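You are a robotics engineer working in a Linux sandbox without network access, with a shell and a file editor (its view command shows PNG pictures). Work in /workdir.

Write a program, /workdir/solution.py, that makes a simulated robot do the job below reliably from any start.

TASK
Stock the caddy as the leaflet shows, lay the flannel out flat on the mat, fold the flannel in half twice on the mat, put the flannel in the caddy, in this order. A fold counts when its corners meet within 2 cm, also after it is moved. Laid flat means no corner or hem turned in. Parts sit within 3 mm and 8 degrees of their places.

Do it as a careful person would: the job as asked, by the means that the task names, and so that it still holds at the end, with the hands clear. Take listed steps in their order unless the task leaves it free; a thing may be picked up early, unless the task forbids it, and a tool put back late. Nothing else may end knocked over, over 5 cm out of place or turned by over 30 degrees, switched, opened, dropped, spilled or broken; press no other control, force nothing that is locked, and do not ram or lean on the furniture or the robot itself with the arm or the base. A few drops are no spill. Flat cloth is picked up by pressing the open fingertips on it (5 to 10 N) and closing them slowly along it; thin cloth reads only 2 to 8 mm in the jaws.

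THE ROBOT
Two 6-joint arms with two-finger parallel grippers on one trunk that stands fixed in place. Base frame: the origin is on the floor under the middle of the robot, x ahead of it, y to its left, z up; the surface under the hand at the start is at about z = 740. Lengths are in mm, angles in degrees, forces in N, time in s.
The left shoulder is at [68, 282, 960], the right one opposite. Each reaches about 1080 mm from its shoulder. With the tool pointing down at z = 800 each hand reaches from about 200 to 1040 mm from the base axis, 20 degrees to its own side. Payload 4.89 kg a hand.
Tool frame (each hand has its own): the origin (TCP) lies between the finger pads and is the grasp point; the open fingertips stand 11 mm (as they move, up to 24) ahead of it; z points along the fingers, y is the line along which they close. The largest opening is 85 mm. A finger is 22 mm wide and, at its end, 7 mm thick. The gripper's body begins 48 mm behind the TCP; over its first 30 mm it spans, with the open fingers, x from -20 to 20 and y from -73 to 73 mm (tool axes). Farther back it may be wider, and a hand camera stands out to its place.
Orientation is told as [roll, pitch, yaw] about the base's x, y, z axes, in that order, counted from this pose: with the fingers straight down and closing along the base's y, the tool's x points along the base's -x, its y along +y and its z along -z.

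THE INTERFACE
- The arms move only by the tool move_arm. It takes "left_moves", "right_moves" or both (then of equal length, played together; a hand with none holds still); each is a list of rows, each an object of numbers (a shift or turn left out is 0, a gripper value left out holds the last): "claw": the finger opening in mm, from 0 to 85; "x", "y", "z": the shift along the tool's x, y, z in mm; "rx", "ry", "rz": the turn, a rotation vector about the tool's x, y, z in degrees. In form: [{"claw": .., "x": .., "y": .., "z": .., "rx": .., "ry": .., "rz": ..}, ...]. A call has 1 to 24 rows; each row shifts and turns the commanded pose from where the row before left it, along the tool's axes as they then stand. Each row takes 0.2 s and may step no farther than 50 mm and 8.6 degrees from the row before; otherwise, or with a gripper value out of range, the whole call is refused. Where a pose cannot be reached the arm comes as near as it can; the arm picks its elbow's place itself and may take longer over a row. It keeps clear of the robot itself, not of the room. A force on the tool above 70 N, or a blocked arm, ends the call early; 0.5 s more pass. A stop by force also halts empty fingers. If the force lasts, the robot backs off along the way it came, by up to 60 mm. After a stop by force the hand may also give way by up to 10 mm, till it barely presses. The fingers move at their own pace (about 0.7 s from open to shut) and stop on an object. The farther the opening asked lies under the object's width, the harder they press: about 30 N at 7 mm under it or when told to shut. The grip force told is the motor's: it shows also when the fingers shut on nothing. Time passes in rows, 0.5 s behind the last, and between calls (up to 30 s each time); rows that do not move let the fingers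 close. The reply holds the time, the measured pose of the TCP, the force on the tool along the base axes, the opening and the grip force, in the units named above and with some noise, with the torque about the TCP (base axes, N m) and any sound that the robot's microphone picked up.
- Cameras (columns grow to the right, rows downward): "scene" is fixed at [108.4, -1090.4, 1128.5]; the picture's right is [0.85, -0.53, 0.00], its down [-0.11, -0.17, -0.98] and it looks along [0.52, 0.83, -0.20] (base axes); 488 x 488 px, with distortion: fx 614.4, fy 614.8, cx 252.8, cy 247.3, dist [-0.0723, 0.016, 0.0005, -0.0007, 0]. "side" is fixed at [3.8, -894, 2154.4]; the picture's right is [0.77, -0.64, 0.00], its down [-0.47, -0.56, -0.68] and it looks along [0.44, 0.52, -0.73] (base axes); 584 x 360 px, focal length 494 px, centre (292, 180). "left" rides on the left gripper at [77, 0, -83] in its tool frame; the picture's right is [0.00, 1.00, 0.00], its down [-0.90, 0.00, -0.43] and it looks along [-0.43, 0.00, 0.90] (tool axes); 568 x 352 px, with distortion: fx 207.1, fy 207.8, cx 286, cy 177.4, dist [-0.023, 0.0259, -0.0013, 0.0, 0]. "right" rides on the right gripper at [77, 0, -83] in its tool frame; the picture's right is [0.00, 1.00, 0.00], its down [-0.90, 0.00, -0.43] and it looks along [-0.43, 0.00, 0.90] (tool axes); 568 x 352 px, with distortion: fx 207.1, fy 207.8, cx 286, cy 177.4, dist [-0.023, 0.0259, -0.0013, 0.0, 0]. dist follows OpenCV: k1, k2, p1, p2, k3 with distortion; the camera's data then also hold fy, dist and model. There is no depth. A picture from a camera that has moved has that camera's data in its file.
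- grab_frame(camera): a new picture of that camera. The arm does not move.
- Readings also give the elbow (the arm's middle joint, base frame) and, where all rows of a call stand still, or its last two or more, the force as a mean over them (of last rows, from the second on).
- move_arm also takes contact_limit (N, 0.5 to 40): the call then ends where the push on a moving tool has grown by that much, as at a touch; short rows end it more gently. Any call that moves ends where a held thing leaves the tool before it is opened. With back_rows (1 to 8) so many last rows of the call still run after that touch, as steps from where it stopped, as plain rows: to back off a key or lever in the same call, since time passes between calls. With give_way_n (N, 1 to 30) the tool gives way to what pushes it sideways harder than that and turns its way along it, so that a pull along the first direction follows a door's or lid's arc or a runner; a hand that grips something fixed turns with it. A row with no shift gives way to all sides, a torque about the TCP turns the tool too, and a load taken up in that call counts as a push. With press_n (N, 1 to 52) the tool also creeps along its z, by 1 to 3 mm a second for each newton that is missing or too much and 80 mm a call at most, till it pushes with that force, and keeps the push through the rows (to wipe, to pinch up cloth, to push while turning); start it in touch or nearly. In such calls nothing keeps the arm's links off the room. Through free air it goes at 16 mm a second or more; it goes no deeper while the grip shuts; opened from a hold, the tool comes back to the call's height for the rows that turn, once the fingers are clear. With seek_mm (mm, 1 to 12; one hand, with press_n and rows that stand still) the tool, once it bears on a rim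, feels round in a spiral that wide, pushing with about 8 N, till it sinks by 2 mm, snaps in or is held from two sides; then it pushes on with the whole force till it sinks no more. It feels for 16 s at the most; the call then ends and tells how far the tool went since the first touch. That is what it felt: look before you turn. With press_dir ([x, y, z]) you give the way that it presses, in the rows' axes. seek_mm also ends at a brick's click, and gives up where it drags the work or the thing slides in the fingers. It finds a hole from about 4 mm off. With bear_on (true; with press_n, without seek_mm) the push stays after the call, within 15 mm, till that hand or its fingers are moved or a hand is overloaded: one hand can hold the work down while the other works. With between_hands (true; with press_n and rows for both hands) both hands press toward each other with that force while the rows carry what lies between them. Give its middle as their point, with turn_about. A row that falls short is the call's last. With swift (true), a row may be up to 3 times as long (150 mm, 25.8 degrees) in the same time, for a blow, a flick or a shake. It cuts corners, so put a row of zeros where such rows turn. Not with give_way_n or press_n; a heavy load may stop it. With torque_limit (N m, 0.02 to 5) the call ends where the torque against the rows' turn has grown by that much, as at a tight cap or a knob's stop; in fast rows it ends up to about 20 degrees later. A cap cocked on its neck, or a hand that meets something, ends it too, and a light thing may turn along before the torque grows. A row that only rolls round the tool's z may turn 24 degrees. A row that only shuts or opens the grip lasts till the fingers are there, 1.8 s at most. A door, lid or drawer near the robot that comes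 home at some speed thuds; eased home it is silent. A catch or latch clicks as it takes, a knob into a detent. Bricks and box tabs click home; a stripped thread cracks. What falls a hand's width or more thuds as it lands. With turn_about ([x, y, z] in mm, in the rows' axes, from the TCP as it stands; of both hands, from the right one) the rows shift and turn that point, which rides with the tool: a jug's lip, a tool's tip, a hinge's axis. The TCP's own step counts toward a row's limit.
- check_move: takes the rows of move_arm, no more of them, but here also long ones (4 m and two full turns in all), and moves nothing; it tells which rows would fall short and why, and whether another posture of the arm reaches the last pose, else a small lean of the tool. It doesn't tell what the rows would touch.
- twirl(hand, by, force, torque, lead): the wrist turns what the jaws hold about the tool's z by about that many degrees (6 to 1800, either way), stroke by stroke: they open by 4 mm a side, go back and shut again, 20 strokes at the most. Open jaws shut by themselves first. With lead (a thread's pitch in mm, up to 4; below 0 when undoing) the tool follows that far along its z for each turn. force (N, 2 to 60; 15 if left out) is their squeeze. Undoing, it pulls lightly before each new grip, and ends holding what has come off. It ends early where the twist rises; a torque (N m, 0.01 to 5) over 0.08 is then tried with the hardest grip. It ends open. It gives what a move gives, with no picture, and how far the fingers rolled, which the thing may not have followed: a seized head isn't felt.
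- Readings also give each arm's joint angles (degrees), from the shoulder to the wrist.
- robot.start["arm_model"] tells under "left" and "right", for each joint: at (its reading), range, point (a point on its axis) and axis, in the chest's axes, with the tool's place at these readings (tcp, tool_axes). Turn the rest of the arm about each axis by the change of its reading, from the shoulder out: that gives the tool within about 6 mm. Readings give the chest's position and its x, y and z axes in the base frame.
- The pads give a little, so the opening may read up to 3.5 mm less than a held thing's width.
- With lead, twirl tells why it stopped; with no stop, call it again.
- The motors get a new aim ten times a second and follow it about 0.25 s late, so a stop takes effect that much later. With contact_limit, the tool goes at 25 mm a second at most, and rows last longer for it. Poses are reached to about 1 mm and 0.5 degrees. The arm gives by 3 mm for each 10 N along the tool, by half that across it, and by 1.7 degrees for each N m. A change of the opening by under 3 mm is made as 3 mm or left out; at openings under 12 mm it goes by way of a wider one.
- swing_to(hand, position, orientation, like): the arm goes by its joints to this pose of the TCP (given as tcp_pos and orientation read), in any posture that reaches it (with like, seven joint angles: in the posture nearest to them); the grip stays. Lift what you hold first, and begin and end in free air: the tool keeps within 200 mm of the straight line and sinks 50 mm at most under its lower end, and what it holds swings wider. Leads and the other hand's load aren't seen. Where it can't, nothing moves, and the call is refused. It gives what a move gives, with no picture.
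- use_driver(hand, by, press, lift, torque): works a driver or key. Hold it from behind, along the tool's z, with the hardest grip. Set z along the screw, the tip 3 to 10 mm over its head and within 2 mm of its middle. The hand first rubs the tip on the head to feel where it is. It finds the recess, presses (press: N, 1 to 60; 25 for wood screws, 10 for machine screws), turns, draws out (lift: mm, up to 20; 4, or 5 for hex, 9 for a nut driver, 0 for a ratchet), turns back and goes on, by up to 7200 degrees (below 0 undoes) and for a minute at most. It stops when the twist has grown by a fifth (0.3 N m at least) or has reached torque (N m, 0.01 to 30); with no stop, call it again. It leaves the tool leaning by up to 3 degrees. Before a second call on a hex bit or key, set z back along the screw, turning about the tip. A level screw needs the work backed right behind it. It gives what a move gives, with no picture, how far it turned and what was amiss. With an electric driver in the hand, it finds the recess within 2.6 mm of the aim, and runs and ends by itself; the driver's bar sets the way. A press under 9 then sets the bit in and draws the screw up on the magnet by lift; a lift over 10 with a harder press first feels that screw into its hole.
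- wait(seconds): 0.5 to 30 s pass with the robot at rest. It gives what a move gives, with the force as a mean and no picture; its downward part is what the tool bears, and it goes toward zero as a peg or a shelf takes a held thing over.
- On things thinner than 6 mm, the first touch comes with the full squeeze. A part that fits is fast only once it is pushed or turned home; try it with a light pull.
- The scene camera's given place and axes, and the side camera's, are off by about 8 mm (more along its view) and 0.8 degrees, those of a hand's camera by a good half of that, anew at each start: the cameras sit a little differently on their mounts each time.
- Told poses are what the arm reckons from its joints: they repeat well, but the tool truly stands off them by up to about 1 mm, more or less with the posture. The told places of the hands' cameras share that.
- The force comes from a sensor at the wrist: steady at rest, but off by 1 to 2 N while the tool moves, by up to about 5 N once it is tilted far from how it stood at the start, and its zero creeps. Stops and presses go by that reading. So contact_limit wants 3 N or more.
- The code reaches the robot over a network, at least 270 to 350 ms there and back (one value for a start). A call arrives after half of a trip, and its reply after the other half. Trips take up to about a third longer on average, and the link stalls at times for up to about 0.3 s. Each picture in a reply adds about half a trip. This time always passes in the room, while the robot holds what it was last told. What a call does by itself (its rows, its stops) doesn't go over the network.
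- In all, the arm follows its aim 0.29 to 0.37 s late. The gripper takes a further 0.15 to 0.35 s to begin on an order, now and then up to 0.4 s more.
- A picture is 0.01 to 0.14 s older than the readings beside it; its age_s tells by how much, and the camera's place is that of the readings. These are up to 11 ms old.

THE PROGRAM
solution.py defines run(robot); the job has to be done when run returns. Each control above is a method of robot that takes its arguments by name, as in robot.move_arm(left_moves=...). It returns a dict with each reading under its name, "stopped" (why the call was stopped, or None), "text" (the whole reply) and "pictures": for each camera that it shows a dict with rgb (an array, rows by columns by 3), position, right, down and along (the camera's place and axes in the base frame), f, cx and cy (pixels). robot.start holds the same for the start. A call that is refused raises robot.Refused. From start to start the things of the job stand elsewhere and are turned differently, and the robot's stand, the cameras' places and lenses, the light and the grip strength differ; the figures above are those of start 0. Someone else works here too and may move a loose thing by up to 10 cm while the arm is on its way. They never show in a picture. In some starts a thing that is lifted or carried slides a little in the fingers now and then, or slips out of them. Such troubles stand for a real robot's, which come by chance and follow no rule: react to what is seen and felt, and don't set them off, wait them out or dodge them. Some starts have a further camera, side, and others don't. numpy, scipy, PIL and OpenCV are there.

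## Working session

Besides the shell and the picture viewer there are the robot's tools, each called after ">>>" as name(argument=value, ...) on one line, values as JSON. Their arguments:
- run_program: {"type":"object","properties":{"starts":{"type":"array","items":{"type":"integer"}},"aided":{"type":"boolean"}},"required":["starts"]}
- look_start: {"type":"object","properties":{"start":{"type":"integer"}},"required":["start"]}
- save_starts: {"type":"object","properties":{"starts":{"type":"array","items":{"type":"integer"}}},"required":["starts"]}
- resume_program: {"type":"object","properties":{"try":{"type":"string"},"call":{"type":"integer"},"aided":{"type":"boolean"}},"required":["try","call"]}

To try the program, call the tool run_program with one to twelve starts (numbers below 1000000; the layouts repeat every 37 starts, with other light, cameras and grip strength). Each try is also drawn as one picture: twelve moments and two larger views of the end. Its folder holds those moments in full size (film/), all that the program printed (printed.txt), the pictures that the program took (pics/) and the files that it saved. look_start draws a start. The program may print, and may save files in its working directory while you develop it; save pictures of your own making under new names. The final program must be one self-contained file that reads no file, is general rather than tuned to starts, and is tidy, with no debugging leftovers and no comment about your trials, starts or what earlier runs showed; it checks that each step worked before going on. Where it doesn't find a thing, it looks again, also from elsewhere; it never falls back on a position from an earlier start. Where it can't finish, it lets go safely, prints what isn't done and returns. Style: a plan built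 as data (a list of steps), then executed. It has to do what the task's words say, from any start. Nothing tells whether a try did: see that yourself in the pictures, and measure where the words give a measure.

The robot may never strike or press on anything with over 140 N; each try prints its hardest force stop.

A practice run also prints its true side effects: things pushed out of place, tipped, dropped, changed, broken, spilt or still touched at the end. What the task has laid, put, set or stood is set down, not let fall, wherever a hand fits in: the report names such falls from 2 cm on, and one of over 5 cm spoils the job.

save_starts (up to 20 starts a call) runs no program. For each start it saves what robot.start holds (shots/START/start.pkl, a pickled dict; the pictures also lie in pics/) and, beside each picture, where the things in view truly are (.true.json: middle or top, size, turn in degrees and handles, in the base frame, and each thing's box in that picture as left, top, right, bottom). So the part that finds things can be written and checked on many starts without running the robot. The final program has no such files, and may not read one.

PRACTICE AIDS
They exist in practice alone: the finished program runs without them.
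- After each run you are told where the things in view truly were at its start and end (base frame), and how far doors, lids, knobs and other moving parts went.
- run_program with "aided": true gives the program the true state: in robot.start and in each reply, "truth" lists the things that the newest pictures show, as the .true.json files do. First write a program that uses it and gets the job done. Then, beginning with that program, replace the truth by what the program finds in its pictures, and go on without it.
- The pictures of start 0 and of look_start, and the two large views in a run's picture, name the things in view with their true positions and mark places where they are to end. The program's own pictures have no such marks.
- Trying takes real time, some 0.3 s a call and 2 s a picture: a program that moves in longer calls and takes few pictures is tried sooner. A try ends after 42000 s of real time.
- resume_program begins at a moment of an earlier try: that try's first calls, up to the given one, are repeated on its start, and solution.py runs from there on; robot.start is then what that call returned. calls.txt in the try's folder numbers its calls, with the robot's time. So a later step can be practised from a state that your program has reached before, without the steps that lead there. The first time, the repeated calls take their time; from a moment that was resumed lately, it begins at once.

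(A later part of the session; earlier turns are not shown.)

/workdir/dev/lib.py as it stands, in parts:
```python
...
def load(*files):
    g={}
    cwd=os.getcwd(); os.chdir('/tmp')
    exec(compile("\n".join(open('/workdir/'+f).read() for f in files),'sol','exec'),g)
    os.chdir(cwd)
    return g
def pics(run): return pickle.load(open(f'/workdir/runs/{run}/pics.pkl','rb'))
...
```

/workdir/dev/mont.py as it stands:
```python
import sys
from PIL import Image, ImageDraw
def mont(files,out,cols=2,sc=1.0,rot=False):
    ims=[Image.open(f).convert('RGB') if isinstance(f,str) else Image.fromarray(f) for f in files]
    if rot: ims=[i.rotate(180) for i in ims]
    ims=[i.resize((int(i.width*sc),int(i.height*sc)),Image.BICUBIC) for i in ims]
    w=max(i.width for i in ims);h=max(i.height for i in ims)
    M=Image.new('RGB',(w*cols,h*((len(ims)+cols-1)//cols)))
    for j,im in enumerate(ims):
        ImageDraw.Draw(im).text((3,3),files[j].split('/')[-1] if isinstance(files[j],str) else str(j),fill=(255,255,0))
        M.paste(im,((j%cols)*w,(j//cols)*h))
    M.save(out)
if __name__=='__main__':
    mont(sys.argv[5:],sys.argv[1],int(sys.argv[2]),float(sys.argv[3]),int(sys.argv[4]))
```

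>>> run_program(starts=[0,1,2,3,5,8,9,13,14,17,18,24], aided=true)

```text
start 0: the program ran to its end; ended at 109 s after 62 calls; force stops 0; side effects: pk flannel is still touched; picture: runs/016_start0/film.png
truly, at the start (base frame, mm): red compound stick middle [948.0, -148.0, 771.0], turned -65.0 degrees; green compound stick middle [664.0, -268.0, 771.0], turned -72.0 degrees; white compound stick middle [961.0, -320.0, 771.0], turned -30.0 degrees; felt drum middle [656.0, -342.0, 754.0], turned 177.0 degrees; felt drum middle [773.0, -389.0, 754.0], turned -153.0 degrees; polish pot middle [752.0, -249.0, 764.0], turned 49.0 degrees; flannel middle [728.0, 316.0, 763.0], its own corners [[791.0, 393.0, 751.0], [718.0, 330.0, 743.0], [642.0, 215.0, 743.0], [773.0, 291.0, 744.0]], 18% lying open; mat top [783.0, 305.0, 742.0], turned -90.0 degrees; caddy top [731.0, -40.0, 746.0], turned -90.0 degrees; polishing caddy middle [763.0, -40.0, 764.0], turned -90.0 degrees
truly, at the end (base frame, mm): red compound stick middle [948.0, -148.0, 771.0], turned -65.0 degrees; green compound stick middle [664.0, -268.0, 771.0], turned -72.0 degrees; white compound stick middle [961.0, -320.0, 771.0], turned -30.0 degrees; felt drum middle [656.0, -342.0, 754.0], turned 177.0 degrees; felt drum middle [773.0, -389.0, 754.0], turned -153.0 degrees; polish pot middle [752.0, -249.0, 764.0], turned 49.0 degrees; flannel middle [621.0, 321.0, 754.0], its own corners [[621.0, 527.0, 753.0], [755.0, 343.0, 748.0], [584.0, 117.0, 775.0], [673.0, 236.0, 743.0]], 38% lying open; mat top [783.0, 305.0, 742.0], turned -90.0 degrees; caddy top [731.0, -40.0, 746.0], turned -90.0 degrees; polishing caddy middle [763.0, -40.0, 764.0], turned -90.0 degrees

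start 1: the program ran to its end; ended at 115 s after 62 calls; force stops 0; side effects: pk flannel is still touched; picture: runs/016_start1/film.png
truly, at the start (base frame, mm): red compound stick middle [997.0, -211.0, 771.0], turned 40.0 degrees; green compound stick middle [843.0, -218.0, 771.0], turned 55.0 degrees; white compound stick middle [751.0, -326.0, 771.0], turned 105.0 degrees; felt drum middle [999.0, -302.0, 754.0], turned 20.0 degrees; felt drum middle [736.0, -191.0, 754.0], turned 3.0 degrees; polish pot middle [859.0, -400.0, 764.0], turned 156.0 degrees; flannel middle [847.0, 331.0, 765.0], its own corners [[851.0, 435.0, 763.0], [825.0, 343.0, 743.0], [818.0, 210.0, 743.0], [904.0, 341.0, 743.0]], 18% lying open; mat top [833.0, 305.0, 742.0], turned -90.0 degrees; caddy top [781.0, -40.0, 746.0], turned -90.0 degrees
truly, at the end (base frame, mm): red compound stick middle [997.0, -211.0, 771.0], turned 40.0 degrees; green compound stick middle [843.0, -218.0, 771.0], turned 55.0 degrees; white compound stick middle [751.0, -326.0, 771.0], turned 105.0 degrees; felt drum middle [999.0, -302.0, 754.0], turned 20.0 degrees; felt drum middle [736.0, -191.0, 754.0], turned 3.0 degrees; polish pot middle [859.0, -400.0, 764.0], turned 156.0 degrees; flannel middle [705.0, 326.0, 750.0], its own corners [[671.0, 549.0, 744.0], [801.0, 333.0, 749.0], [635.0, 121.0, 762.0], [822.0, 284.0, 743.0]], 48% lying open; mat top [833.0, 305.0, 742.0], turned -90.0 degrees; caddy top [781.0, -40.0, 746.0], turned -90.0 degrees; polishing caddy middle [813.0, -40.0, 764.0], turned -90.0 degrees

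start 2: the program ran to its end; ended at 64 s after 34 calls; force stops 0; side effects: none; picture: runs/016_start2/film.png
truly, at the start (base frame, mm): red compound stick middle [1005.0, -307.0, 771.0], turned -59.0 degrees; green compound stick middle [734.0, -372.0, 771.0], turned 17.0 degrees; white compound stick middle [723.0, -256.0, 771.0], turned 129.0 degrees; felt drum middle [756.0, -195.0, 754.0], turned 131.0 degrees; felt drum middle [864.0, -253.0, 754.0], turned -73.0 degrees; polish pot middle [860.0, -198.0, 764.0], turned 66.0 degrees; flannel middle [741.0, 347.0, 764.0], its own corners [[810.0, 418.0, 760.0], [731.0, 365.0, 743.0], [647.0, 274.0, 743.0], [788.0, 316.0, 743.0]], 18% lying open; mat top [783.0, 305.0, 742.0], turned -90.0 degrees; caddy top [731.0, -40.0, 746.0], turned -90.0 degrees
truly, at the end (base frame, mm): red compound stick middle [1005.0, -307.0, 771.0], turned -59.0 degrees; green compound stick middle [734.0, -372.0, 771.0], turned 17.0 degrees; white compound stick middle [723.0, -256.0, 771.0], turned 129.0 degrees; felt drum middle [756.0, -195.0, 754.0], turned 131.0 degrees; felt drum middle [864.0, -253.0, 754.0], turned -73.0 degrees; polish pot middle [860.0, -198.0, 764.0], turned 66.0 degrees; flannel middle [739.0, 349.0, 762.0], its own corners [[810.0, 425.0, 751.0], [731.0, 365.0, 743.0], [647.0, 274.0, 743.0], [788.0, 317.0, 743.0]], 18% lying open; mat top [783.0, 305.0, 742.0], turned -90.0 degrees; caddy top [731.0, -40.0, 746.0], turned -90.0 degrees; polishing caddy middle [763.0, -40.0, 764.0], turned -90.0 degrees

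start 3: the program ran to its end; ended at 157 s after 89 calls; force stops 0; side effects: none; picture: runs/016_start3/film.png
truly, at the start (base frame, mm): red compound stick middle [770.0, -435.0, 771.0], turned 160.0 degrees; green compound stick middle [851.0, -343.0, 771.0], turned 53.0 degrees; white compound stick middle [952.0, -244.0, 771.0], turned 60.0 degrees; felt drum middle [963.0, -360.0, 754.0], turned 2.0 degrees; felt drum middle [755.0, -335.0, 754.0], turned 123.0 degrees; polish pot middle [648.0, -392.0, 764.0], turned 54.0 degrees; flannel middle [764.0, 173.0, 764.0], its own corners [[806.0, 266.0, 753.0], [748.0, 191.0, 743.0], [727.0, 62.0, 743.0], [804.0, 160.0, 743.0]], 18% lying open; mat top [783.0, 205.0, 742.0], turned -90.0 degrees; caddy top [731.0, -140.0, 746.0], turned -90.0 degrees; polishing caddy middle [763.0, -140.0, 764.0], turned -90.0 degrees
truly, at the end (base frame, mm): red compound stick middle [770.0, -435.0, 771.0], turned 160.0 degrees; green compound stick middle [851.0, -343.0, 771.0], turned 53.0 degrees; white compound stick middle [952.0, -244.0, 771.0], turned 60.0 degrees; felt drum middle [963.0, -360.0, 754.0], turned 2.0 degrees; felt drum middle [755.0, -335.0, 754.0], turned 123.0 degrees; polish pot middle [648.0, -392.0, 764.0], turned 54.0 degrees; flannel middle [716.0, 161.0, 746.0], its own corners [[656.0, 44.0, 751.0], [801.0, 4.0, 745.0], [909.0, 256.0, 743.0], [616.0, 342.0, 759.0]], 74% lying open; mat top [783.0, 205.0, 742.0], turned -90.0 degrees; caddy top [731.0, -140.0, 746.0], turned -90.0 degrees; polishing caddy middle [763.0, -140.0, 764.0], turned -90.0 degrees; caddy leaflet middle [1125.0, -123.0, 873.0], turned -83.0 degrees

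start 5: the program ran to its end; ended at 112 s after 62 calls; force stops 0; side effects: pk flannel is still touched; picture: runs/016_start5/film.png
truly, at the start (base frame, mm): red compound stick middle [929.0, -338.0, 771.0], turned -156.0 degrees; green compound stick middle [868.0, -216.0, 771.0], turned -56.0 degrees; white compound stick middle [985.0, -230.0, 771.0], turned -13.0 degrees; felt drum middle [805.0, -299.0, 754.0], turned -82.0 degrees; felt drum middle [948.0, -98.0, 754.0], turned -110.0 degrees; polish pot middle [752.0, -233.0, 764.0], turned -27.0 degrees; flannel middle [751.0, 295.0, 764.0], its own corners [[819.0, 372.0, 752.0], [745.0, 318.0, 743.0], [708.0, 209.0, 743.0], [783.0, 252.0, 743.0]], 16% lying open; caddy top [731.0, -40.0, 746.0], turned -90.0 degrees; polishing caddy middle [763.0, -40.0, 764.0], turned -90.0 degrees
truly, at the end (base frame, mm): red compound stick middle [929.0, -338.0, 771.0], turned -156.0 degrees; green compound stick middle [868.0, -216.0, 771.0], turned -56.0 degrees; white compound stick middle [985.0, -230.0, 771.0], turned -13.0 degrees; felt drum middle [805.0, -299.0, 754.0], turned -82.0 degrees; felt drum middle [948.0, -98.0, 754.0], turned -110.0 degrees; polish pot middle [752.0, -233.0, 764.0], turned -27.0 degrees; flannel middle [646.0, 303.0, 753.0], its own corners [[631.0, 524.0, 745.0], [763.0, 323.0, 745.0], [579.0, 111.0, 757.0], [750.0, 239.0, 743.0]], 44% lying open; mat top [783.0, 305.0, 742.0], turned -90.0 degrees; caddy top [731.0, -40.0, 746.0], turned -90.0 degrees; polishing caddy middle [763.0, -40.0, 764.0], turned -90.0 degrees

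start 8: the program ran to its end; ended at 65 s after 34 calls; force stops 0; side effects: none; picture: runs/016_start8/film.png
truly, at the start (base frame, mm): red compound stick middle [827.0, -92.0, 771.0], turned -80.0 degrees; green compound stick middle [737.0, -181.0, 771.0], turned -111.0 degrees; white compound stick middle [885.0, -123.0, 771.0], turned 94.0 degrees; felt drum middle [794.0, -160.0, 754.0], turned 139.0 degrees; felt drum middle [881.0, -254.0, 754.0], turned 50.0 degrees; polish pot middle [786.0, -233.0, 764.0], turned -90.0 degrees; flannel middle [879.0, 391.0, 764.0], its own corners [[884.0, 495.0, 754.0], [864.0, 398.0, 743.0], [881.0, 261.0, 743.0], [936.0, 411.0, 743.0]], 18% lying open; mat top [833.0, 405.0, 742.0], turned -90.0 degrees; caddy top [781.0, 60.0, 746.0], turned -90.0 degrees; polishing caddy middle [813.0, 60.0, 764.0], turned -90.0 degrees
truly, at the end (base frame, mm): red compound stick middle [827.0, -92.0, 771.0], turned -80.0 degrees; green compound stick middle [737.0, -181.0, 771.0], turned -111.0 degrees; white compound stick middle [885.0, -123.0, 771.0], turned 94.0 degrees; felt drum middle [794.0, -160.0, 754.0], turned 139.0 degrees; felt drum middle [881.0, -254.0, 754.0], turned 50.0 degrees; polish pot middle [786.0, -233.0, 764.0], turned -90.0 degrees; flannel middle [880.0, 389.0, 763.0], its own corners [[884.0, 495.0, 754.0], [864.0, 398.0, 743.0], [889.0, 259.0, 743.0], [936.0, 411.0, 743.0]], 19% lying open; mat top [833.0, 405.0, 742.0], turned -90.0 degrees; caddy top [781.0, 60.0, 746.0], turned -90.0 degrees; polishing caddy middle [813.0, 60.0, 764.0], turned -90.0 degrees; caddy leaflet middle [1186.0, 94.0, 873.0], turned -87.0 degrees

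start 9: the program ran to its end; ended at 126 s after 62 calls; force stops 0; side effects: pk flannel is still touched; picture: runs/016_start9/film.png
truly, at the start (base frame, mm): red compound stick middle [921.0, -438.0, 771.0], turned -146.0 degrees; green compound stick middle [688.0, -306.0, 771.0], turned 128.0 degrees; white compound stick middle [955.0, -204.0, 771.0], turned 38.0 degrees; felt drum middle [917.0, -354.0, 754.0], turned 142.0 degrees; felt drum middle [679.0, -389.0, 754.0], turned 121.0 degrees; polish pot middle [836.0, -314.0, 764.0], turned 171.0 degrees; flannel middle [820.0, 276.0, 765.0], its own corners [[840.0, 364.0, 758.0], [801.0, 284.0, 743.0], [810.0, 167.0, 743.0], [872.0, 275.0, 750.0]], 16% lying open; mat top [783.0, 205.0, 742.0], turned -90.0 degrees; caddy top [731.0, -140.0, 746.0], turned -90.0 degrees
truly, at the end (base frame, mm): red compound stick middle [921.0, -438.0, 771.0], turned -146.0 degrees; green compound stick middle [688.0, -306.0, 771.0], turned 128.0 degrees; white compound stick middle [955.0, -204.0, 771.0], turned 38.0 degrees; felt drum middle [917.0, -354.0, 754.0], turned 142.0 degrees; felt drum middle [679.0, -389.0, 754.0], turned 121.0 degrees; polish pot middle [836.0, -314.0, 764.0], turned 171.0 degrees; flannel middle [648.0, 228.0, 752.0], its own corners [[589.0, 25.0, 762.0], [791.0, 188.0, 743.0], [551.0, 361.0, 723.0], [759.0, 276.0, 758.0]], 46% lying open; mat top [783.0, 205.0, 742.0], turned -90.0 degrees; caddy top [731.0, -140.0, 746.0], turned -90.0 degrees; polishing caddy middle [763.0, -140.0, 764.0], turned -90.0 degrees

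start 13: the program ran to its end; ended at 116 s after 62 calls; force stops 0; side effects: pk flannel is still touched; picture: runs/016_start13/film.png
truly, at the start (base frame, mm): red compound stick middle [728.0, -344.0, 771.0], turned 120.0 degrees; green compound stick middle [821.0, -240.0, 771.0], turned -169.0 degrees; white compound stick middle [813.0, -306.0, 771.0], turned -45.0 degrees; felt drum middle [750.0, -292.0, 754.0], turned -152.0 degrees; felt drum middle [724.0, -241.0, 754.0], turned 147.0 degrees; polish pot middle [895.0, -310.0, 764.0], turned 167.0 degrees; flannel middle [843.0, 294.0, 766.0], its own corners [[904.0, 370.0, 755.0], [834.0, 307.0, 743.0], [782.0, 199.0, 743.0], [887.0, 265.0, 743.0]], 17% lying open; mat top [833.0, 255.0, 742.0], turned -90.0 degrees; caddy top [781.0, -90.0, 746.0], turned -90.0 degrees; polishing caddy middle [813.0, -90.0, 764.0], turned -90.0 degrees
truly, at the end (base frame, mm): red compound stick middle [728.0, -344.0, 771.0], turned 120.0 degrees; green compound stick middle [821.0, -240.0, 771.0], turned -169.0 degrees; white compound stick middle [813.0, -306.0, 771.0], turned -45.0 degrees; felt drum middle [750.0, -292.0, 754.0], turned -152.0 degrees; felt drum middle [724.0, -241.0, 754.0], turned 147.0 degrees; polish pot middle [895.0, -310.0, 764.0], turned 167.0 degrees; flannel middle [711.0, 275.0, 751.0], its own corners [[635.0, 70.0, 781.0], [843.0, 219.0, 749.0], [618.0, 432.0, 741.0], [814.0, 288.0, 744.0]], 45% lying open; mat top [833.0, 255.0, 742.0], turned -90.0 degrees; caddy top [781.0, -90.0, 746.0], turned -90.0 degrees; polishing caddy middle [813.0, -90.0, 764.0], turned -90.0 degrees; caddy leaflet middle [1151.0, -27.0, 873.0], turned -91.0 degrees

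start 14: the program ran to its end; ended at 67 s after 34 calls; force stops 0; side effects: none; picture: runs/016_start14/film.png
truly, at the start (base frame, mm): red compound stick middle [765.0, -190.0, 771.0], turned 119.0 degrees; green compound stick middle [936.0, -215.0, 771.0], turned 173.0 degrees; white compound stick middle [850.0, -142.0, 771.0], turned -179.0 degrees; felt drum middle [709.0, -111.0, 754.0], turned -52.0 degrees; felt drum middle [964.0, 49.0, 754.0], turned -66.0 degrees; polish pot middle [636.0, -166.0, 764.0], turned -57.0 degrees; flannel middle [760.0, 459.0, 763.0], its own corners [[814.0, 535.0, 763.0], [750.0, 480.0, 743.0], [666.0, 360.0, 743.0], [806.0, 437.0, 743.0]], 19% lying open; mat top [783.0, 405.0, 742.0], turned -90.0 degrees; caddy top [731.0, 60.0, 746.0], turned -90.0 degrees; polishing caddy middle [763.0, 60.0, 764.0], turned -90.0 degrees
truly, at the end (base frame, mm): red compound stick middle [765.0, -190.0, 771.0], turned 119.0 degrees; green compound stick middle [936.0, -215.0, 771.0], turned 173.0 degrees; white compound stick middle [850.0, -142.0, 771.0], turned -179.0 degrees; felt drum middle [709.0, -111.0, 754.0], turned -52.0 degrees; felt drum middle [964.0, 49.0, 754.0], turned -66.0 degrees; polish pot middle [636.0, -166.0, 764.0], turned -57.0 degrees; flannel middle [759.0, 459.0, 762.0], its own corners [[814.0, 535.0, 763.0], [750.0, 480.0, 743.0], [667.0, 359.0, 743.0], [806.0, 437.0, 743.0]], 19% lying open; mat top [783.0, 405.0, 742.0], turned -90.0 degrees; caddy top [731.0, 60.0, 746.0], turned -90.0 degrees; polishing caddy middle [763.0, 60.0, 764.0], turned -90.0 degrees

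start 17: the program crashed; ended at 99 s after 66 calls; force stops 0; side effects: none; picture: runs/016_start17/film.png
truly, at the start (base frame, mm): red compound stick middle [915.0, -233.0, 771.0], turned -47.0 degrees; green compound stick middle [941.0, -120.0, 771.0], turned -7.0 degrees; white compound stick middle [964.0, -201.0, 771.0], turned 176.0 degrees; felt drum middle [956.0, -315.0, 754.0], turned 154.0 degrees; felt drum middle [738.0, -180.0, 754.0], turned 40.0 degrees; polish pot middle [765.0, -258.0, 764.0], turned -149.0 degrees; flannel middle [792.0, 319.0, 765.0], its own corners [[824.0, 407.0, 750.0], [771.0, 324.0, 743.0], [766.0, 214.0, 743.0], [836.0, 295.0, 743.0]], 17% lying open; mat top [783.0, 355.0, 742.0], turned -90.0 degrees; caddy top [731.0, 10.0, 746.0], turned -90.0 degrees; polishing caddy middle [763.0, 10.0, 764.0], turned -90.0 degrees
truly, at the end (base frame, mm): red compound stick middle [915.0, -233.0, 771.0], turned -47.0 degrees; green compound stick middle [941.0, -120.0, 771.0], turned -7.0 degrees; white compound stick middle [964.0, -201.0, 771.0], turned 176.0 degrees; felt drum middle [956.0, -315.0, 754.0], turned 154.0 degrees; felt drum middle [738.0, -180.0, 754.0], turned 40.0 degrees; polish pot middle [765.0, -258.0, 764.0], turned -149.0 degrees; flannel middle [792.0, 319.0, 765.0], its own corners [[824.0, 407.0, 750.0], [771.0, 324.0, 743.0], [766.0, 214.0, 743.0], [836.0, 295.0, 743.0]], 17% lying open; caddy top [731.0, 10.0, 746.0], turned -90.0 degrees; polishing caddy middle [763.0, 10.0, 764.0], turned -90.0 degrees; caddy leaflet middle [1111.0, -37.0, 873.0], turned -83.0 degrees
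Traceback (most recent call last):
  File "solution.py", line 1502, in run
    stocker.survey()
    ~~~~~~~~~~~~~~^^
  File "solution.py", line 1044, in survey
    raise Failed("the mat and the caddy were not found")
<run_path>.Failed: the mat and the caddy were not found

start 18: the program ran to its end; ended at 61 s after 34 calls; force stops 0; side effects: none; picture: runs/016_start18/film.png
truly, at the start (base frame, mm): red compound stick middle [763.0, -241.0, 771.0], turned -103.0 degrees; green compound stick middle [708.0, -303.0, 771.0], turned 13.0 degrees; white compound stick middle [628.0, -296.0, 771.0], turned -71.0 degrees; felt drum middle [993.0, -384.0, 754.0], turned 86.0 degrees; felt drum middle [848.0, -303.0, 754.0], turned -101.0 degrees; polish pot middle [972.0, -188.0, 764.0], turned 96.0 degrees; flannel middle [813.0, 308.0, 763.0], its own corners [[884.0, 381.0, 751.0], [803.0, 327.0, 743.0], [726.0, 231.0, 743.0], [853.0, 276.0, 743.0]], 18% lying open; mat top [783.0, 255.0, 742.0], turned -90.0 degrees; caddy top [731.0, -90.0, 746.0], turned -90.0 degrees; polishing caddy middle [763.0, -90.0, 764.0], turned -90.0 degrees
truly, at the end (base frame, mm): red compound stick middle [763.0, -241.0, 771.0], turned -103.0 degrees; green compound stick middle [708.0, -303.0, 771.0], turned 13.0 degrees; white compound stick middle [628.0, -296.0, 771.0], turned -71.0 degrees; felt drum middle [993.0, -384.0, 754.0], turned 86.0 degrees; felt drum middle [848.0, -303.0, 754.0], turned -101.0 degrees; polish pot middle [972.0, -188.0, 764.0], turned 96.0 degrees; flannel middle [813.0, 306.0, 762.0], its own corners [[884.0, 381.0, 752.0], [803.0, 327.0, 743.0], [726.0, 230.0, 743.0], [853.0, 276.0, 743.0]], 19% lying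 open; mat top [783.0, 255.0, 742.0], turned -90.0 degrees; caddy top [731.0, -90.0, 746.0], turned -90.0 degrees; polishing caddy middle [763.0, -90.0, 764.0], turned -90.0 degrees

start 24: the program ran to its end; ended at 64 s after 34 calls; force stops 0; side effects: none; picture: runs/016_start24/film.png
truly, at the start (base frame, mm): red compound stick middle [857.0, -243.0, 771.0], turned 178.0 degrees; green compound stick middle [985.0, -216.0, 771.0], turned -163.0 degrees; white compound stick middle [995.0, -71.0, 771.0], turned 4.0 degrees; felt drum middle [766.0, -332.0, 754.0], turned -168.0 degrees; felt drum middle [796.0, -154.0, 754.0], turned -103.0 degrees; polish pot middle [683.0, -181.0, 764.0], turned 125.0 degrees; flannel middle [881.0, 305.0, 766.0], its own corners [[908.0, 401.0, 755.0], [866.0, 321.0, 743.0], [844.0, 182.0, 743.0], [934.0, 304.0, 743.0]], 18% lying open; mat top [833.0, 355.0, 742.0], turned -90.0 degrees; caddy top [781.0, 10.0, 746.0], turned -90.0 degrees; polishing caddy middle [813.0, 10.0, 764.0], turned -90.0 degrees
truly, at the end (base frame, mm): red compound stick middle [857.0, -243.0, 771.0], turned 178.0 degrees; green compound stick middle [985.0, -216.0, 771.0], turned -163.0 degrees; white compound stick middle [995.0, -71.0, 771.0], turned 4.0 degrees; felt drum middle [766.0, -332.0, 754.0], turned -168.0 degrees; felt drum middle [796.0, -154.0, 754.0], turned -103.0 degrees; polish pot middle [683.0, -181.0, 764.0], turned 125.0 degrees; flannel middle [879.0, 302.0, 765.0], its own corners [[906.0, 400.0, 756.0], [866.0, 321.0, 743.0], [843.0, 182.0, 743.0], [930.0, 300.0, 746.0]], 18% lying open; mat top [833.0, 355.0, 742.0], turned -90.0 degrees; caddy top [781.0, 10.0, 746.0],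 turned -90.0 degrees; polishing caddy middle [813.0, 10.0, 764.0], turned -90.0 degrees; caddy leaflet middle [1137.0, 13.0, 873.0], turned -95.0 degrees
```

```bash
cd /workdir; for s in 0 1 2 3 5 8 9 13 14 18 24; do echo "== $s"; grep -E "^(heap|tail|lay|next|corner|LOST|MISHAP|FLAT|stretch 2[89]|   ASTRAY)" runs/016_start$s/log.txt | cut -c1-170; done; grep -E "footprint|calib" runs/016_start17/log.txt
```

```text
== 0
heap [[647.03173828125, 212.57884216308594], [783.03173828125, 392.578857421875]] [740.  410.6] [-0.1 -1. ]
tail [ -20.8  -15.8 -387.8] 1.91 [np.float64(9.01387818865999), np.float64(24.005207768315515), np.float64(21.99999999999997)] 102.0 388.65
tail again [ 3.6 -2.7  0.8] 14.0
lay 260.0 379.62 [np.float64(0.0), np.float64(22.0)]
next [748.9 345.6] 265.23 54.02 52.76
corner left [748.9 345.6] [753.2 350.1] -127.24
LOST None
MISHAP run:1503 < spread:1427 < pinch:1284 < carry:1255
== 1
heap [[842.4920654296875, 427.7801208496094], [851.4920654296875, 204.78012084960938]] [803.5 421.8] [ 0.7 -0.8]
tail [  -8.5  -18.4 -387.8] 1.32 [np.float64(27.999999999999982), np.float64(21.005951537600044), np.float64(9.000000000000007)] 0.0 388.29
tail again [-1.7  1.8  0.3] 5.0
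lay 260.0 379.84 [np.float64(0.0), np.float64(30.0)]
next [819.2 272.3] 226.24 38.09 36.37
corner left [819.2 272.3] [825.2 277.3] -143.63
LOST None
MISHAP run:1503 < spread:1427 < pinch:1284 < carry:1255
== 2
heap [[649.5232543945312, 272.4027099609375], [798.5232543945312, 418.4027099609375]] [761.5 440.4] [ 0.1 -1. ]
LOST None
MISHAP run:1503 < spread:1421 < lift_heap:1320 < carry:1255
== 3
heap [[749.2549438476562, 269.4811096191406], [786.2549438476562, 55.48112106323242]] [743.3  57.5] [0.1 1. ]
   ASTRAY left [ 690.   260.  1294.1    0.     0.   -60. ] ["left joints allow a turn about the tool's z of: [110.0, -230.0]"]
tail [  48.2   26.8 -331.6] 1.99 [np.float64(35.0), np.float64(9.013878188659968), np.float64(26.004807247891733)] 32.0 336.2
tail again [-1.1  1.3 -0.7] 8.0
lay 260.0 328.91 [np.float64(0.0), np.float64(12.0)]
next [742.  291.5] 298.33 54.96 69.13
corner left [742.  291.5] [744.3 296.9] -110.87
stretch 280.0 0.25
stretch 285.0 0.25
stretch 290.0 0.25
stretch 295.0 0.5
lay 310.0 305.0 [np.float64(8.0), np.float64(28.0)]
FLAT 0.81 [[619.8 345.8]
MISHAP run:1504 < fold:1444 < pinch:1278 < refound:857
== 5
heap [[685.9862670898438, 223.694580078125], [806.9862670898438, 370.694580078125]] [770.  389.7] [-0.1 -1. ]
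tail [  16.9  -24.5 -388.3] 3.23 [np.float64(30.000000000000043), np.float64(15.000000000000014), np.float64(18.000000000000036)] 16.0 389.4
tail again [-5.7  5.8 16.4] 9.01
lay 260.0 364.49 [np.float64(0.0), np.float64(22.0)]
next [752.2 286.7] 222.22 36.64 66.2
corner left [752.2 286.7] [764.3 336.5] -113.8
LOST None
MISHAP run:1503 < spread:1427 < pinch:1284 < carry:1255
== 8
heap [[878.233154296875, 492.2034912109375], [885.233154296875, 262.2034912109375]] [918.2 282.2] [-0.8  0.6]
LOST stopped in row 1 (left hand): the held thing left the tool; the commanded pose is now the measured one
MISHAP run:1503 < spread:1421 < lift_heap:1320 < carry:1255
== 9
heap [[820.7987060546875, 167.52496337890625], [834.7987060546875, 366.52496337890625]] [865.8 182.5] [-0.7  0.7]
tail [ -28.1  -38.2 -386.1] 4.56 [np.float64(15.008331019803586), np.float64(19.999999999999968), np.float64(27.999999999999993)] 88.0 389.05
tail again [ 4.7 -3.4 -2.3] 6.02
lay 260.0 382.94 [np.float64(0.0), np.float64(12.0)]
next [787.4 198.5] 254.19 38.33 47.3
corner left [787.4 198.5] [794.3 202.5] -132.7
LOST stopped in row 1 (left hand): the held thing left the tool; the commanded pose is now the measured one
MISHAP run:1503 < spread:1427 < pinch:1284 < carry:1255
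== 13
heap [[785.2557983398438, 198.1156768798828], [866.2557983398438, 387.11566162109375]] [821.3 196.1] [-0.5  0.9]
tail [  32.4  -35.7 -387.1] 4.21 [np.float64(14.999999999999956), np.float64(13.00961183125765), np.float64(27.004629232781532)] 66.0 390.05
tail again [-1.1  1.4 -1.3] 7.0
lay 260.0 383.13 [np.float64(0.0), np.float64(26.0)]
next [857.1 235.6] 263.06 35.4 36.27
corner left [857.1 235.6] [858.6 238.5] -143.73
LOST None
MISHAP run:1503 < spread:1427 < pinch:1284 < carry:1255
== 14
heap [[672.7963256835938, 355.6650390625], [805.7963256835938, 539.6650390625]] [712.8 340.7] [-0.4  0.9]
LOST stopped in row 1 (left hand): the held thing left the tool; the commanded pose is now the measured one
MISHAP run:1503 < spread:1421 < lift_heap:1320 < carry:1255
== 18
heap [[732.3032836914062, 226.53717041015625], [874.3032836914062, 380.53717041015625]] [781.3 202.5] [-0.2  1. ]
LOST stopped in row 1 (left hand): the held thing left the tool; the commanded pose is now the measured one
MISHAP run:1503 < spread:1421 < lift_heap:1320 < carry:1255
== 24
heap [[828.5725708007812, 387.3218078613281], [892.5725708007812, 169.3218231201172]] [851.6 179.3] [0.6 0.8]
LOST None
MISHAP run:1503 < spread:1421 < lift_heap:1320 < carry:1255
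footprint 0.5 None
footprint 0.9 [762.   8.   0.]
footprint 0.5 None
footprint 0.91 [766.   8.   0.]
footprint 0.5 None
footprint 0.83 [770.   8.   0.]
```

```bash
cd /workdir && for s in 0 1 2 3 5 8 9 13 14 18 24; do echo "== $s"; grep -B1 -A2 -E "press_n" runs/016_start$s/log.txt | grep -v -E "pic|^--" | cut -c1-200 | sed -E "s/'press_dir.*\]\}//; s/\{'contact_limit': 5.0\}//; s/stopped in row (.).*L \[/STOP\1 L [/"; done
```

```text
== 0
   t 52.1 w 17 n 1   L [740.6 405.2 774.    0.2  -0.   -7.7] F[-0.2  0.6  0.6] o31.3 g0.0
   t 55.3 w 43 n 6 {'press_n': 7.0,   L [740.8 404.2 769.    0.4  -0.4  -7.7] F[ 1.1 -2.   6.8] o2.2 g29.6
   t 56.9 w 18 n 1   L [740.2 404.3 805.8   0.2  -0.1  -7.7] F[-0.3  0.2  0. ] o1.4 g30.0
   t 103.8 w 36 n 5   L [748.1 342.8 773.8  -0.3  -0.   52.8] F[-0.1 -0.2  0.1] o24.5 g0.1
   t 106.8 w 47 n 6 {'press_n': 7.0}  L [747.5 342.9 767.3  -0.1  -0.1  52.8] F[-1.4  0.8  3.3] o0.0 g23.9
   t 108.3 w 21 n 1   L [747.5 342.9 775.5   0.   -0.1  52.8] F[-1.  -1.1 -0.8] o0.0 g23.7
== 1
   t 58.6 w 21 n 1   L [804.3 417.5 774.4  -0.   -0.1  41. ] F[0.1 0.6 0.3] o31.3 g0.0
   t 61.3 w 39 n 6 {'press_n': 7.0,   L [805.6 417.5 767.9  -0.1  -0.1  41. ] F[0.9 0.5 8.1] o1.9 g29.9
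   t 63.2 w 24 n 1   L [804.1 417.2 805.   -0.1  -0.1  40.9] F[ 0.2  0.3 -0.5] o1.9 g30.2
   t 109.9 w 43 n 5   L [819.  270.9 776.1   0.1   0.1  36.5] F[-0.6 -1.   4. ] o23.9 g0.1
   t 112.5 w 50 n 6 {'press_n': 7.0}  L [818.7 271.1 767.5   0.1   0.1  36.6] F[-2.8  0.9  7.2] o0.0 g23.8
   t 114.1 w 22 n 1   L [818.6 271.3 774.4   0.    0.   36.5] F[-0.3  0.6 -0.8] o0.0 g24.3
== 2
   t 58.6 w 17 n 1   L [760.8 434.1 773.8  -0.1   0.1   6.1] F[ 0.4 -0.2  0.5] o30.9 g0.2
   t 61.3 w 35 n 6 {'press_n': 7.0,   L [761.7 433.4 768.7   0.1  -0.4   6. ] F[ 1.  -2.7  5.8] o0.0 g19.8
   t 63.0 w 15 n 1   L [761.5 433.8 805.2   0.1  -0.2   6. ] F[ 0.7  0.2 -0.2] o0.0 g19.3
== 3
   t 53.2 w 12 n 1   L [737.2  64.2 773.2   0.1   0.1  -6.5] F[-0.1  0.2  0.2] o31.2 g0.1
   t 56.1 w 41 n 6 {'press_n': 7.0,   L [738.5  64.7 771.3   0.4   0.1  -6.3] F[2.3 2.8 8.1] o2.0 g42.1
   t 57.7 w 21 n 1   L [737.9  64.1 807.7  -0.2  -0.2  -6.7] F[ 0.2 -0.2 -0.6] o2.0 g41.1
   t 108.3 w 36 n 5   L [742.  287.8 774.5   0.1   0.2  69.1] F[-0.2  0.2  0.2] o24.4 g0.1
   t 111.2 w 51 n 6 {'press_n': 7.0}  L [741.9 287.6 767.7  -0.    0.2  69.1] F[-1.8  0.1  7.2] o0.8 g41.9
   t 112.9 w 24 n 1   L [741.8 287.7 776.8  -0.    0.2  69.1] F[-0.2 -0.1 -0.8] o0.8 g42.3
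== 5
   t 57.5 w 14 n 1   L [769.  385.6 774.1  -0.3   0.1  -7.7] F[0.8 0.4 0.2] o30.7 g0.1
   t 60.2 w 33 n 6 {'press_n': 7.0,   L [769.2 384.6 769.7  -0.2  -0.1  -7.7] F[ 0.9 -5.2  7.4] o1.9 g21.2
   t 61.8 w 20 n 1   L [768.9 385.7 806.   -0.3   0.   -7.8] F[ 0.9  0.1 -0.8] o1.9 g20.9
   t 107.4 w 50 n 6   L [762.4 328.1 774.7   0.3   0.1  65.9] F[ 1.  -0.4  0.4] o23.7 g0.0
   t 110.1 w 61 n 6 {'press_n': 7.0}  L [762.1 328.7 767.8   0.2   0.1  65.9] F[-1.2  0.4  6.5] o0.0 g16.6
   t 111.7 w 29 n 1   L [761.7 327.6 776.6   0.2   0.1  65.9] F[ 1.   0.4 -0.2] o0.0 g16.8
== 8
   t 54.5 w 9 n 1   L [916.4 287.5 773.6   0.2   0.2  55.4] F[ 0.  -0.2  0.6] o31.5 g0.0
   t 62.0 w 117 n 6 {'press_n': 7.0,   L [915.8 288.3 769.5   0.3   0.3  55.5] F[-2.2  2.6  8. ] o8.1 g7.5
   t 64.0 w 19 n 1  STOP1 L [916.7 287.4 805.7   0.2  -0.   55.4] F[-0.1  0.  -0.3] o0.0 g16.7
== 9
   t 62.5 w 14 n 1   L [862.5 188.5 773.5  -0.1  -0.2  45.4] F[-0.5  0.4  0.8] o30.8 g0.0
   t 65.7 w 44 n 6 {'press_n': 7.0,   L [862.8 189.1 768.4  -0.1  -0.1  45.4] F[-3.2  2.1  8.1] o1.6 g22.8
   t 67.3 w 21 n 1   L [862.2 188.9 804.7  -0.1  -0.2  45.4] F[ 0.2  0.  -0.7] o1.6 g22.9
   t 116.7 w 40 n 5   L [788.7 194.6 774.   -0.1   0.4  47.3] F[-0.3  0.4  0.1] o24.0 g0.0
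   t 124.0 w 141 n 6 {'press_n': 7.0}  L [788.5 195.3 767.7  -0.2   0.2  47.3] F[-2.6  1.8  7. ] o4.8 g2.5
   t 125.6 w 22 n 1  STOP1 L [788.7 194.3 776.6  -0.2   0.2  47.3] F[-0.3  1.  -0.8] o0.0 g18.5
== 13
   t 54.7 w 8 n 1   L [819.4 200.1 773.6  -0.3  -0.4  27.4] F[0.1 0.1 0.6] o30.8 g0.0
   t 57.5 w 32 n 6 {'press_n': 7.0,   L [819.  201.1 768.1   0.    0.   27.5] F[-0.3  3.4  5.9] o2.3 g23.6
   t 59.5 w 21 n 1   L [819.3 200.1 804.2  -0.2  -0.3  27.5] F[ 0.2 -0.1 -0.5] o2.1 g24.0
   t 110.3 w 44 n 5   L [853.1 230.1 774.3   0.1   0.1  36. ] F[0.  0.1 0.1] o24.4 g0.1
   t 113.3 w 57 n 6 {'press_n': 7.0}  L [853.3 230.8 767.8   0.3  -0.1  36. ] F[-0.3  1.7  6.1] o0.0 g19.1
   t 115.0 w 27 n 1   L [853.2 230.6 776.1   0.1  -0.2  36. ] F[ 0.   0.4 -0.7] o0.0 g19.7
== 14
   t 56.7 w 8 n 1   L [712.4 344.4 773.4  -0.1   0.1  21.9] F[-0.4 -0.1  0.6] o30.7 g0.0
   t 64.2 w 98 n 6 {'press_n': 7.0,   L [712.5 345.6 769.   -0.2   0.1  22.1] F[-3.1  3.9  6.8] o5.9 g2.5
   t 65.8 w 16 n 1  STOP1 L [712.5 345.1 805.    0.   -0.3  22.1] F[ 0.3 -0.5 -0.9] o0.0 g14.0
== 18
   t 51.2 w 9 n 1   L [780.4 206.6 773.2   0.   -0.1  13.9] F[ 0.  -0.5  0.3] o31.6 g0.1
   t 58.5 w 109 n 6 {'press_n': 7.0,   L [780.6 207.1 768.3   0.1   0.   13.9] F[-2.9  2.1  6.8] o0.0 g1.7
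   t 60.1 w 19 n 1  STOP1 L [780.3 206.9 804.8   0.2  -0.1  13.9] F[-0.7 -0.8 -0.1] o0.0 g0.0
== 24
   t 58.7 w 10 n 1   L [848.  184.5 773.    0.1  -0.1 -38.1] F[0.  0.2 0.4] o30.7 g0.1
   t 61.5 w 31 n 6 {'press_n': 7.0,   L [849.  184.9 768.3   0.2   0.1 -38.1] F[0.4 1.2 7.2] o0.0 g15.9
   t 63.3 w 19 n 1   L [848.5 185.1 803.9  -0.1   0.1 -38.1] F[ 0.1 -0.4 -0.6] o0.0 g16.1
```

```bash
cd /workdir && cat > dev/pq.py <<'E'
# usage: pq.py out-cols scale crop run:idx,idx run:idx ...   (crop: c = centre crop, f = full)
import sys,pickle
sys.path.insert(0,'/workdir/dev')
from mont import mont
import numpy as np
from PIL import Image, ImageDraw
cols,sc,crop=int(sys.argv[1]),float(sys.argv[2]),sys.argv[3]
ims=[]
for a in sys.argv[4:]:
    run,idx=a.split(':')
    P=pickle.load(open(f'/workdir/runs/{run}/pics.pkl','rb'))
    I=[]
    for t in idx.split(','):
        if '-' in t[1:]: x,y=t.split('-'); I+=list(range(int(x),int(y)+1))
        else: I.append(int(t))
    for i in I:
        if i>=len(P): continue
        im=Image.fromarray(P[i]['rgb'])
        if P[i]['cam'] in('left','right'):
            im=im.rotate(180)
            if crop=='c': im=im.crop((142,50,422,270))
        elif crop=='c': im=im.crop((130,120,410,340))
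        else: im=im.crop((0,60,488,412))
        ImageDraw.Draw(im).text((3,im.size[1]-12),f"{run[8:]} {i} {P[i]['cam']}",fill=(255,60,60))
        ims.append(np.array(im))
mont(ims,'/workdir/v/a.png',cols,sc)
E
python3 dev/pq.py 6 0.95 c 016_start2:16,17 016_start8:16,17 016_start14:16,17 016_start18:16,17 016_start24:16,17 016_start3:16,17 016_start0:26,27 016_start1:26,27 016_start5:26,27 016_start9:26,27 016_start13:26,27 016_start3:26,27
```

```text
(no output)
```

View /workdir/v/a.png

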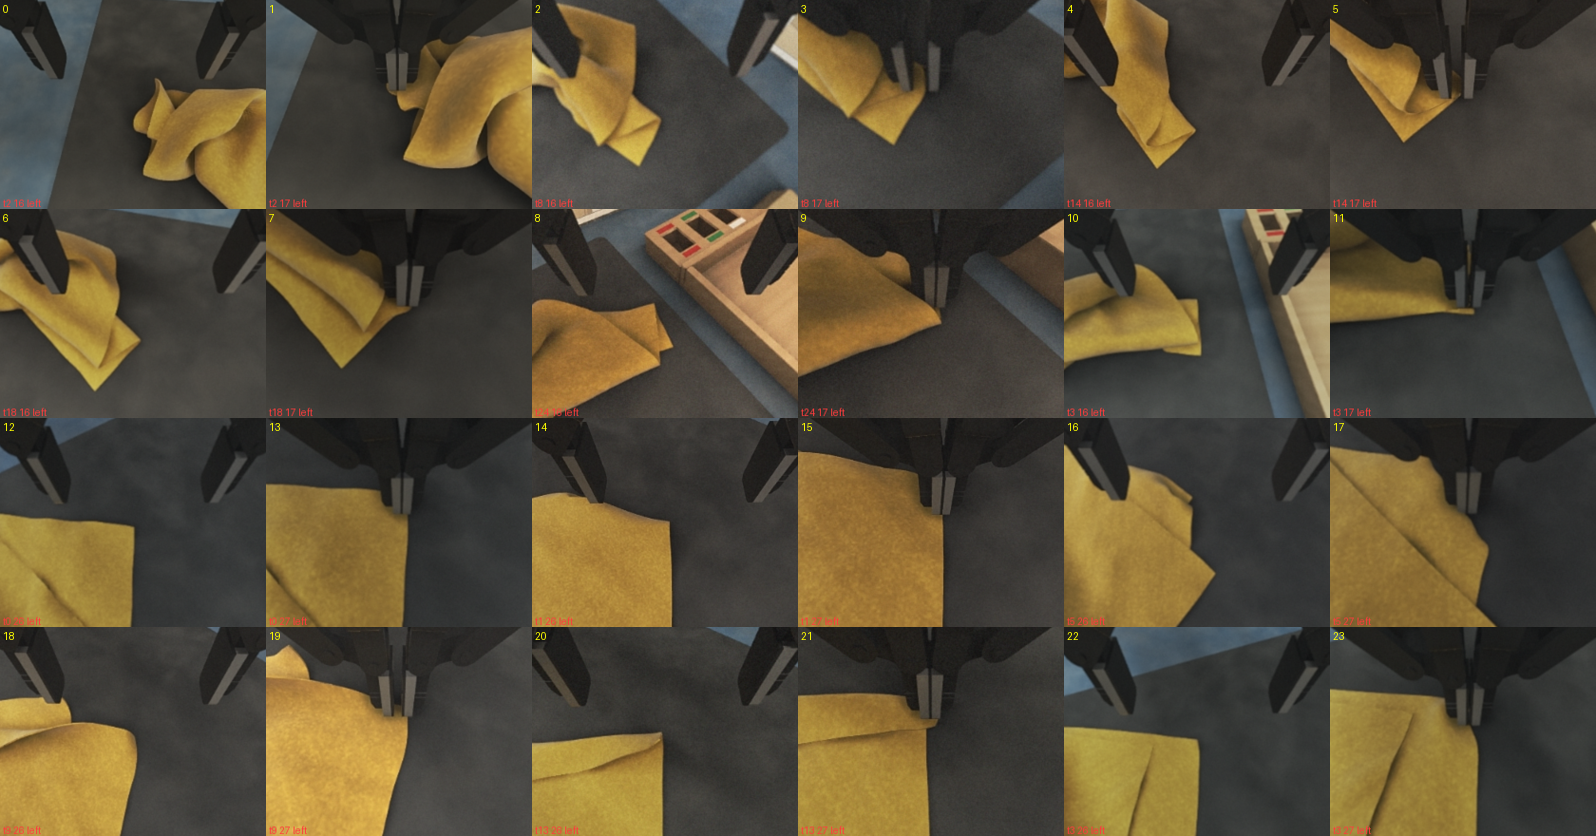

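```bash
cd /workdir && grep -E "pic" runs/016_start0/log.txt | tail -14 | cut -c1-120; python3 dev/pq.py 6 0.95 c 016_start0:21,22,23 016_start1:21,22,23 016_start5:21,22,23 016_start9:21,22,23 016_start13:21,22,23 016_start3:21,22,23; cp v/a.png v/b.png;  python3 dev/pq.py 3 0.9 f 016_start0:25 016_start1:25 016_start5:25 016_start9:25 016_start13:25 016_start3:25
```

```text
   pic 15 right [[791, 393, 751], [718, 330, 743], [642, 215, 743], [773, 291, 744]] 803.0 0.18
   pic 16 left [[791, 393, 751], [718, 330, 743], [642, 215, 743], [773, 291, 744]] 803.0 0.18
   pic 17 left [[792, 393, 750], [718, 330, 743], [642, 215, 743], [774, 292, 746]] 802.0 0.19
   pic 18 right [[714, 211, 1260], [727, 274, 1025], [664, 264, 868], [703, 243, 968]] 1276.0 0.1
   pic 19 right [[743, 261, 1262], [707, 290, 1025], [667, 240, 868], [710, 246, 968]] 1276.0 0.1
   pic 20 right [[711, 306, 1267], [668, 287, 1025], [696, 231, 867], [707, 273, 968]] 1276.0 0.1
   pic 21 right [[726, 220, 1266], [725, 276, 1024], [667, 261, 867], [707, 245, 968]] 1276.0 0.1
   pic 22 right [[726, 220, 1267], [728, 274, 1024], [665, 262, 867], [703, 241, 968]] 1276.0 0.1
   pic 23 right [[726, 220, 1266], [728, 273, 1025], [666, 262, 868], [699, 238, 968]] 1276.0 0.1
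   pic 24 scene [[767, 489, 1011], [731, 319, 883], [712, 115, 1027], [725, 228, 980]] 1062.0 0.16
   pic 25 left [[621, 527, 753], [750, 347, 750], [584, 117, 775], [673, 237, 743]] 803.0 0.37
   pic 26 left [[621, 527, 753], [750, 347, 750], [584, 117, 775], [673, 237, 743]] 803.0 0.37
   pic 27 left [[621, 527, 753], [755, 345, 742], [584, 117, 775], [673, 236, 743]] 803.0 0.38
   pic 28 scene [[621, 527, 753], [755, 343, 748], [584, 117, 775], [673, 236, 743]] 803.0 0.38
```

View /workdir/v/b.png

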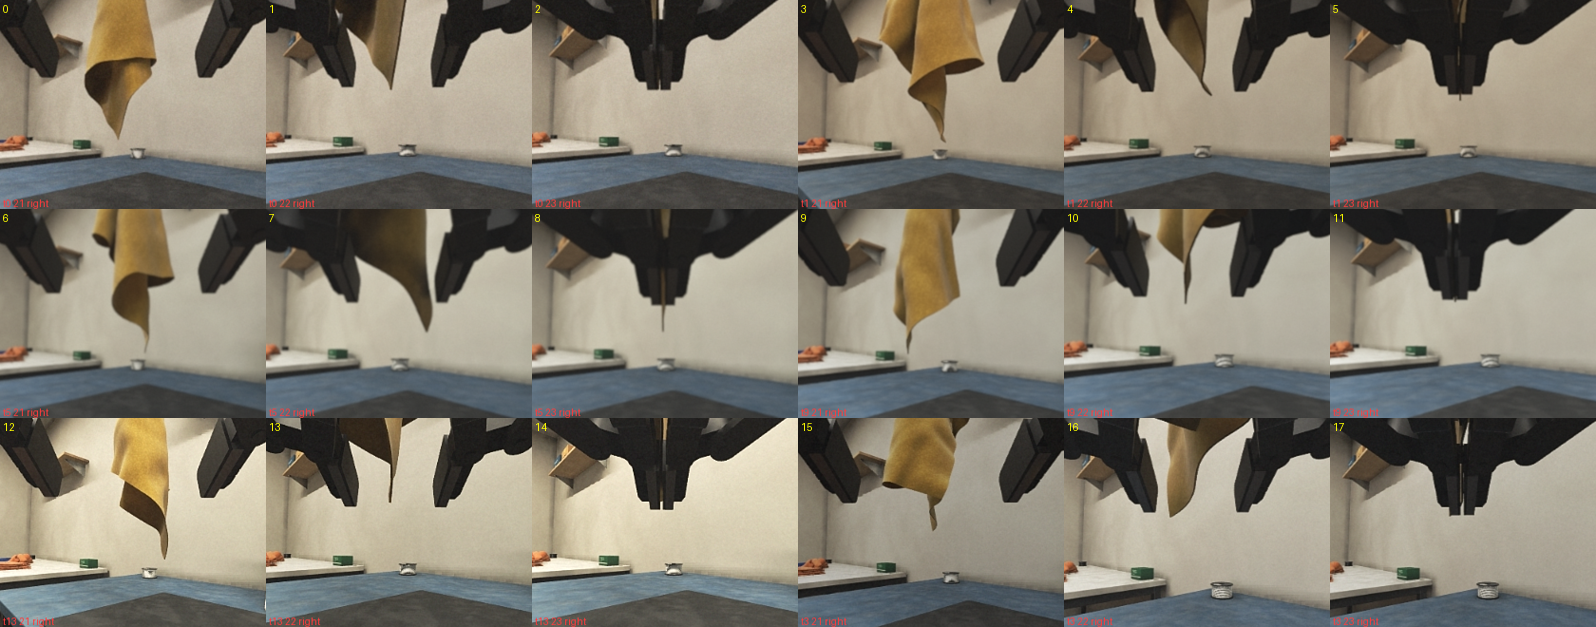

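View /workdir/v/a.png

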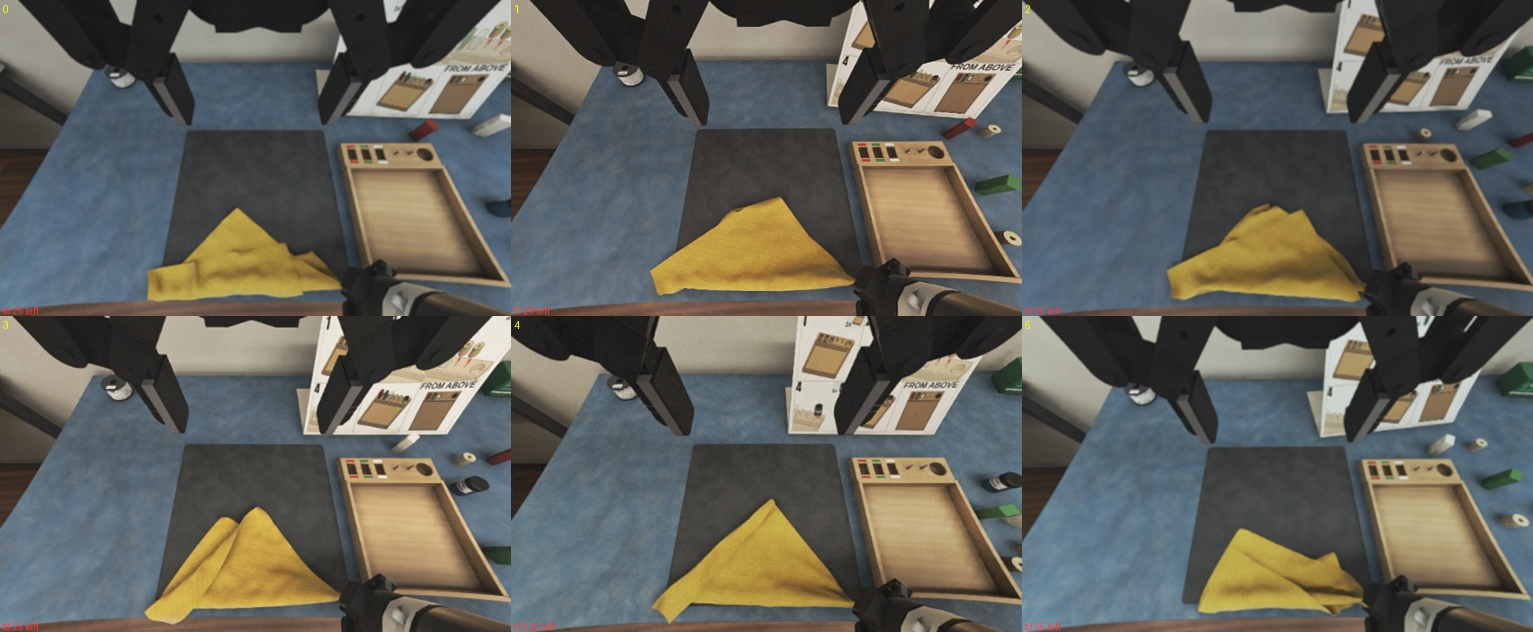

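```bash
cd /workdir && for s in 0 1 5 9 13 3; do grep -E "pic 24" runs/016_start$s/log.txt | cut -c1-120; grep -B1 "pic 23" runs/016_start$s/log.txt | head -1 | grep -oE "o[0-9.]+ g[0-9.]+"; done; python3 dev/pq.py 3 1.8 c 016_start0:24 016_start1:24 016_start5:24 016_start9:24 016_start13:24 016_start3:24
```

```text
   pic 24 scene [[767, 489, 1011], [731, 319, 883], [712, 115, 1027], [725, 228, 980]] 1062.0 0.16
o1.4 g29.6
   pic 24 scene [[816, 527, 1019], [782, 328, 843], [766, 122, 1016], [776, 268, 851]] 1066.0 0.14
o1.6 g29.3
   pic 24 scene [[774, 504, 1015], [732, 310, 853], [712, 113, 1008], [732, 225, 900]] 1068.0 0.15
o1.9 g20.6
   pic 24 scene [[720, 25, 1019], [763, 169, 854], [683, 388, 1035], [729, 251, 854]] 1067.0 0.16
o1.6 g22.4
   pic 24 scene [[758, 66, 1032], [831, 248, 835], [749, 444, 1000], [773, 274, 872]] 1065.0 0.19
o1.6 g23.5
   pic 24 scene [[722, 48, 998], [730, 43, 1026], [769, 301, 937], [760, 282, 898]] 1068.0 0.17
o2.0 g9.9
```

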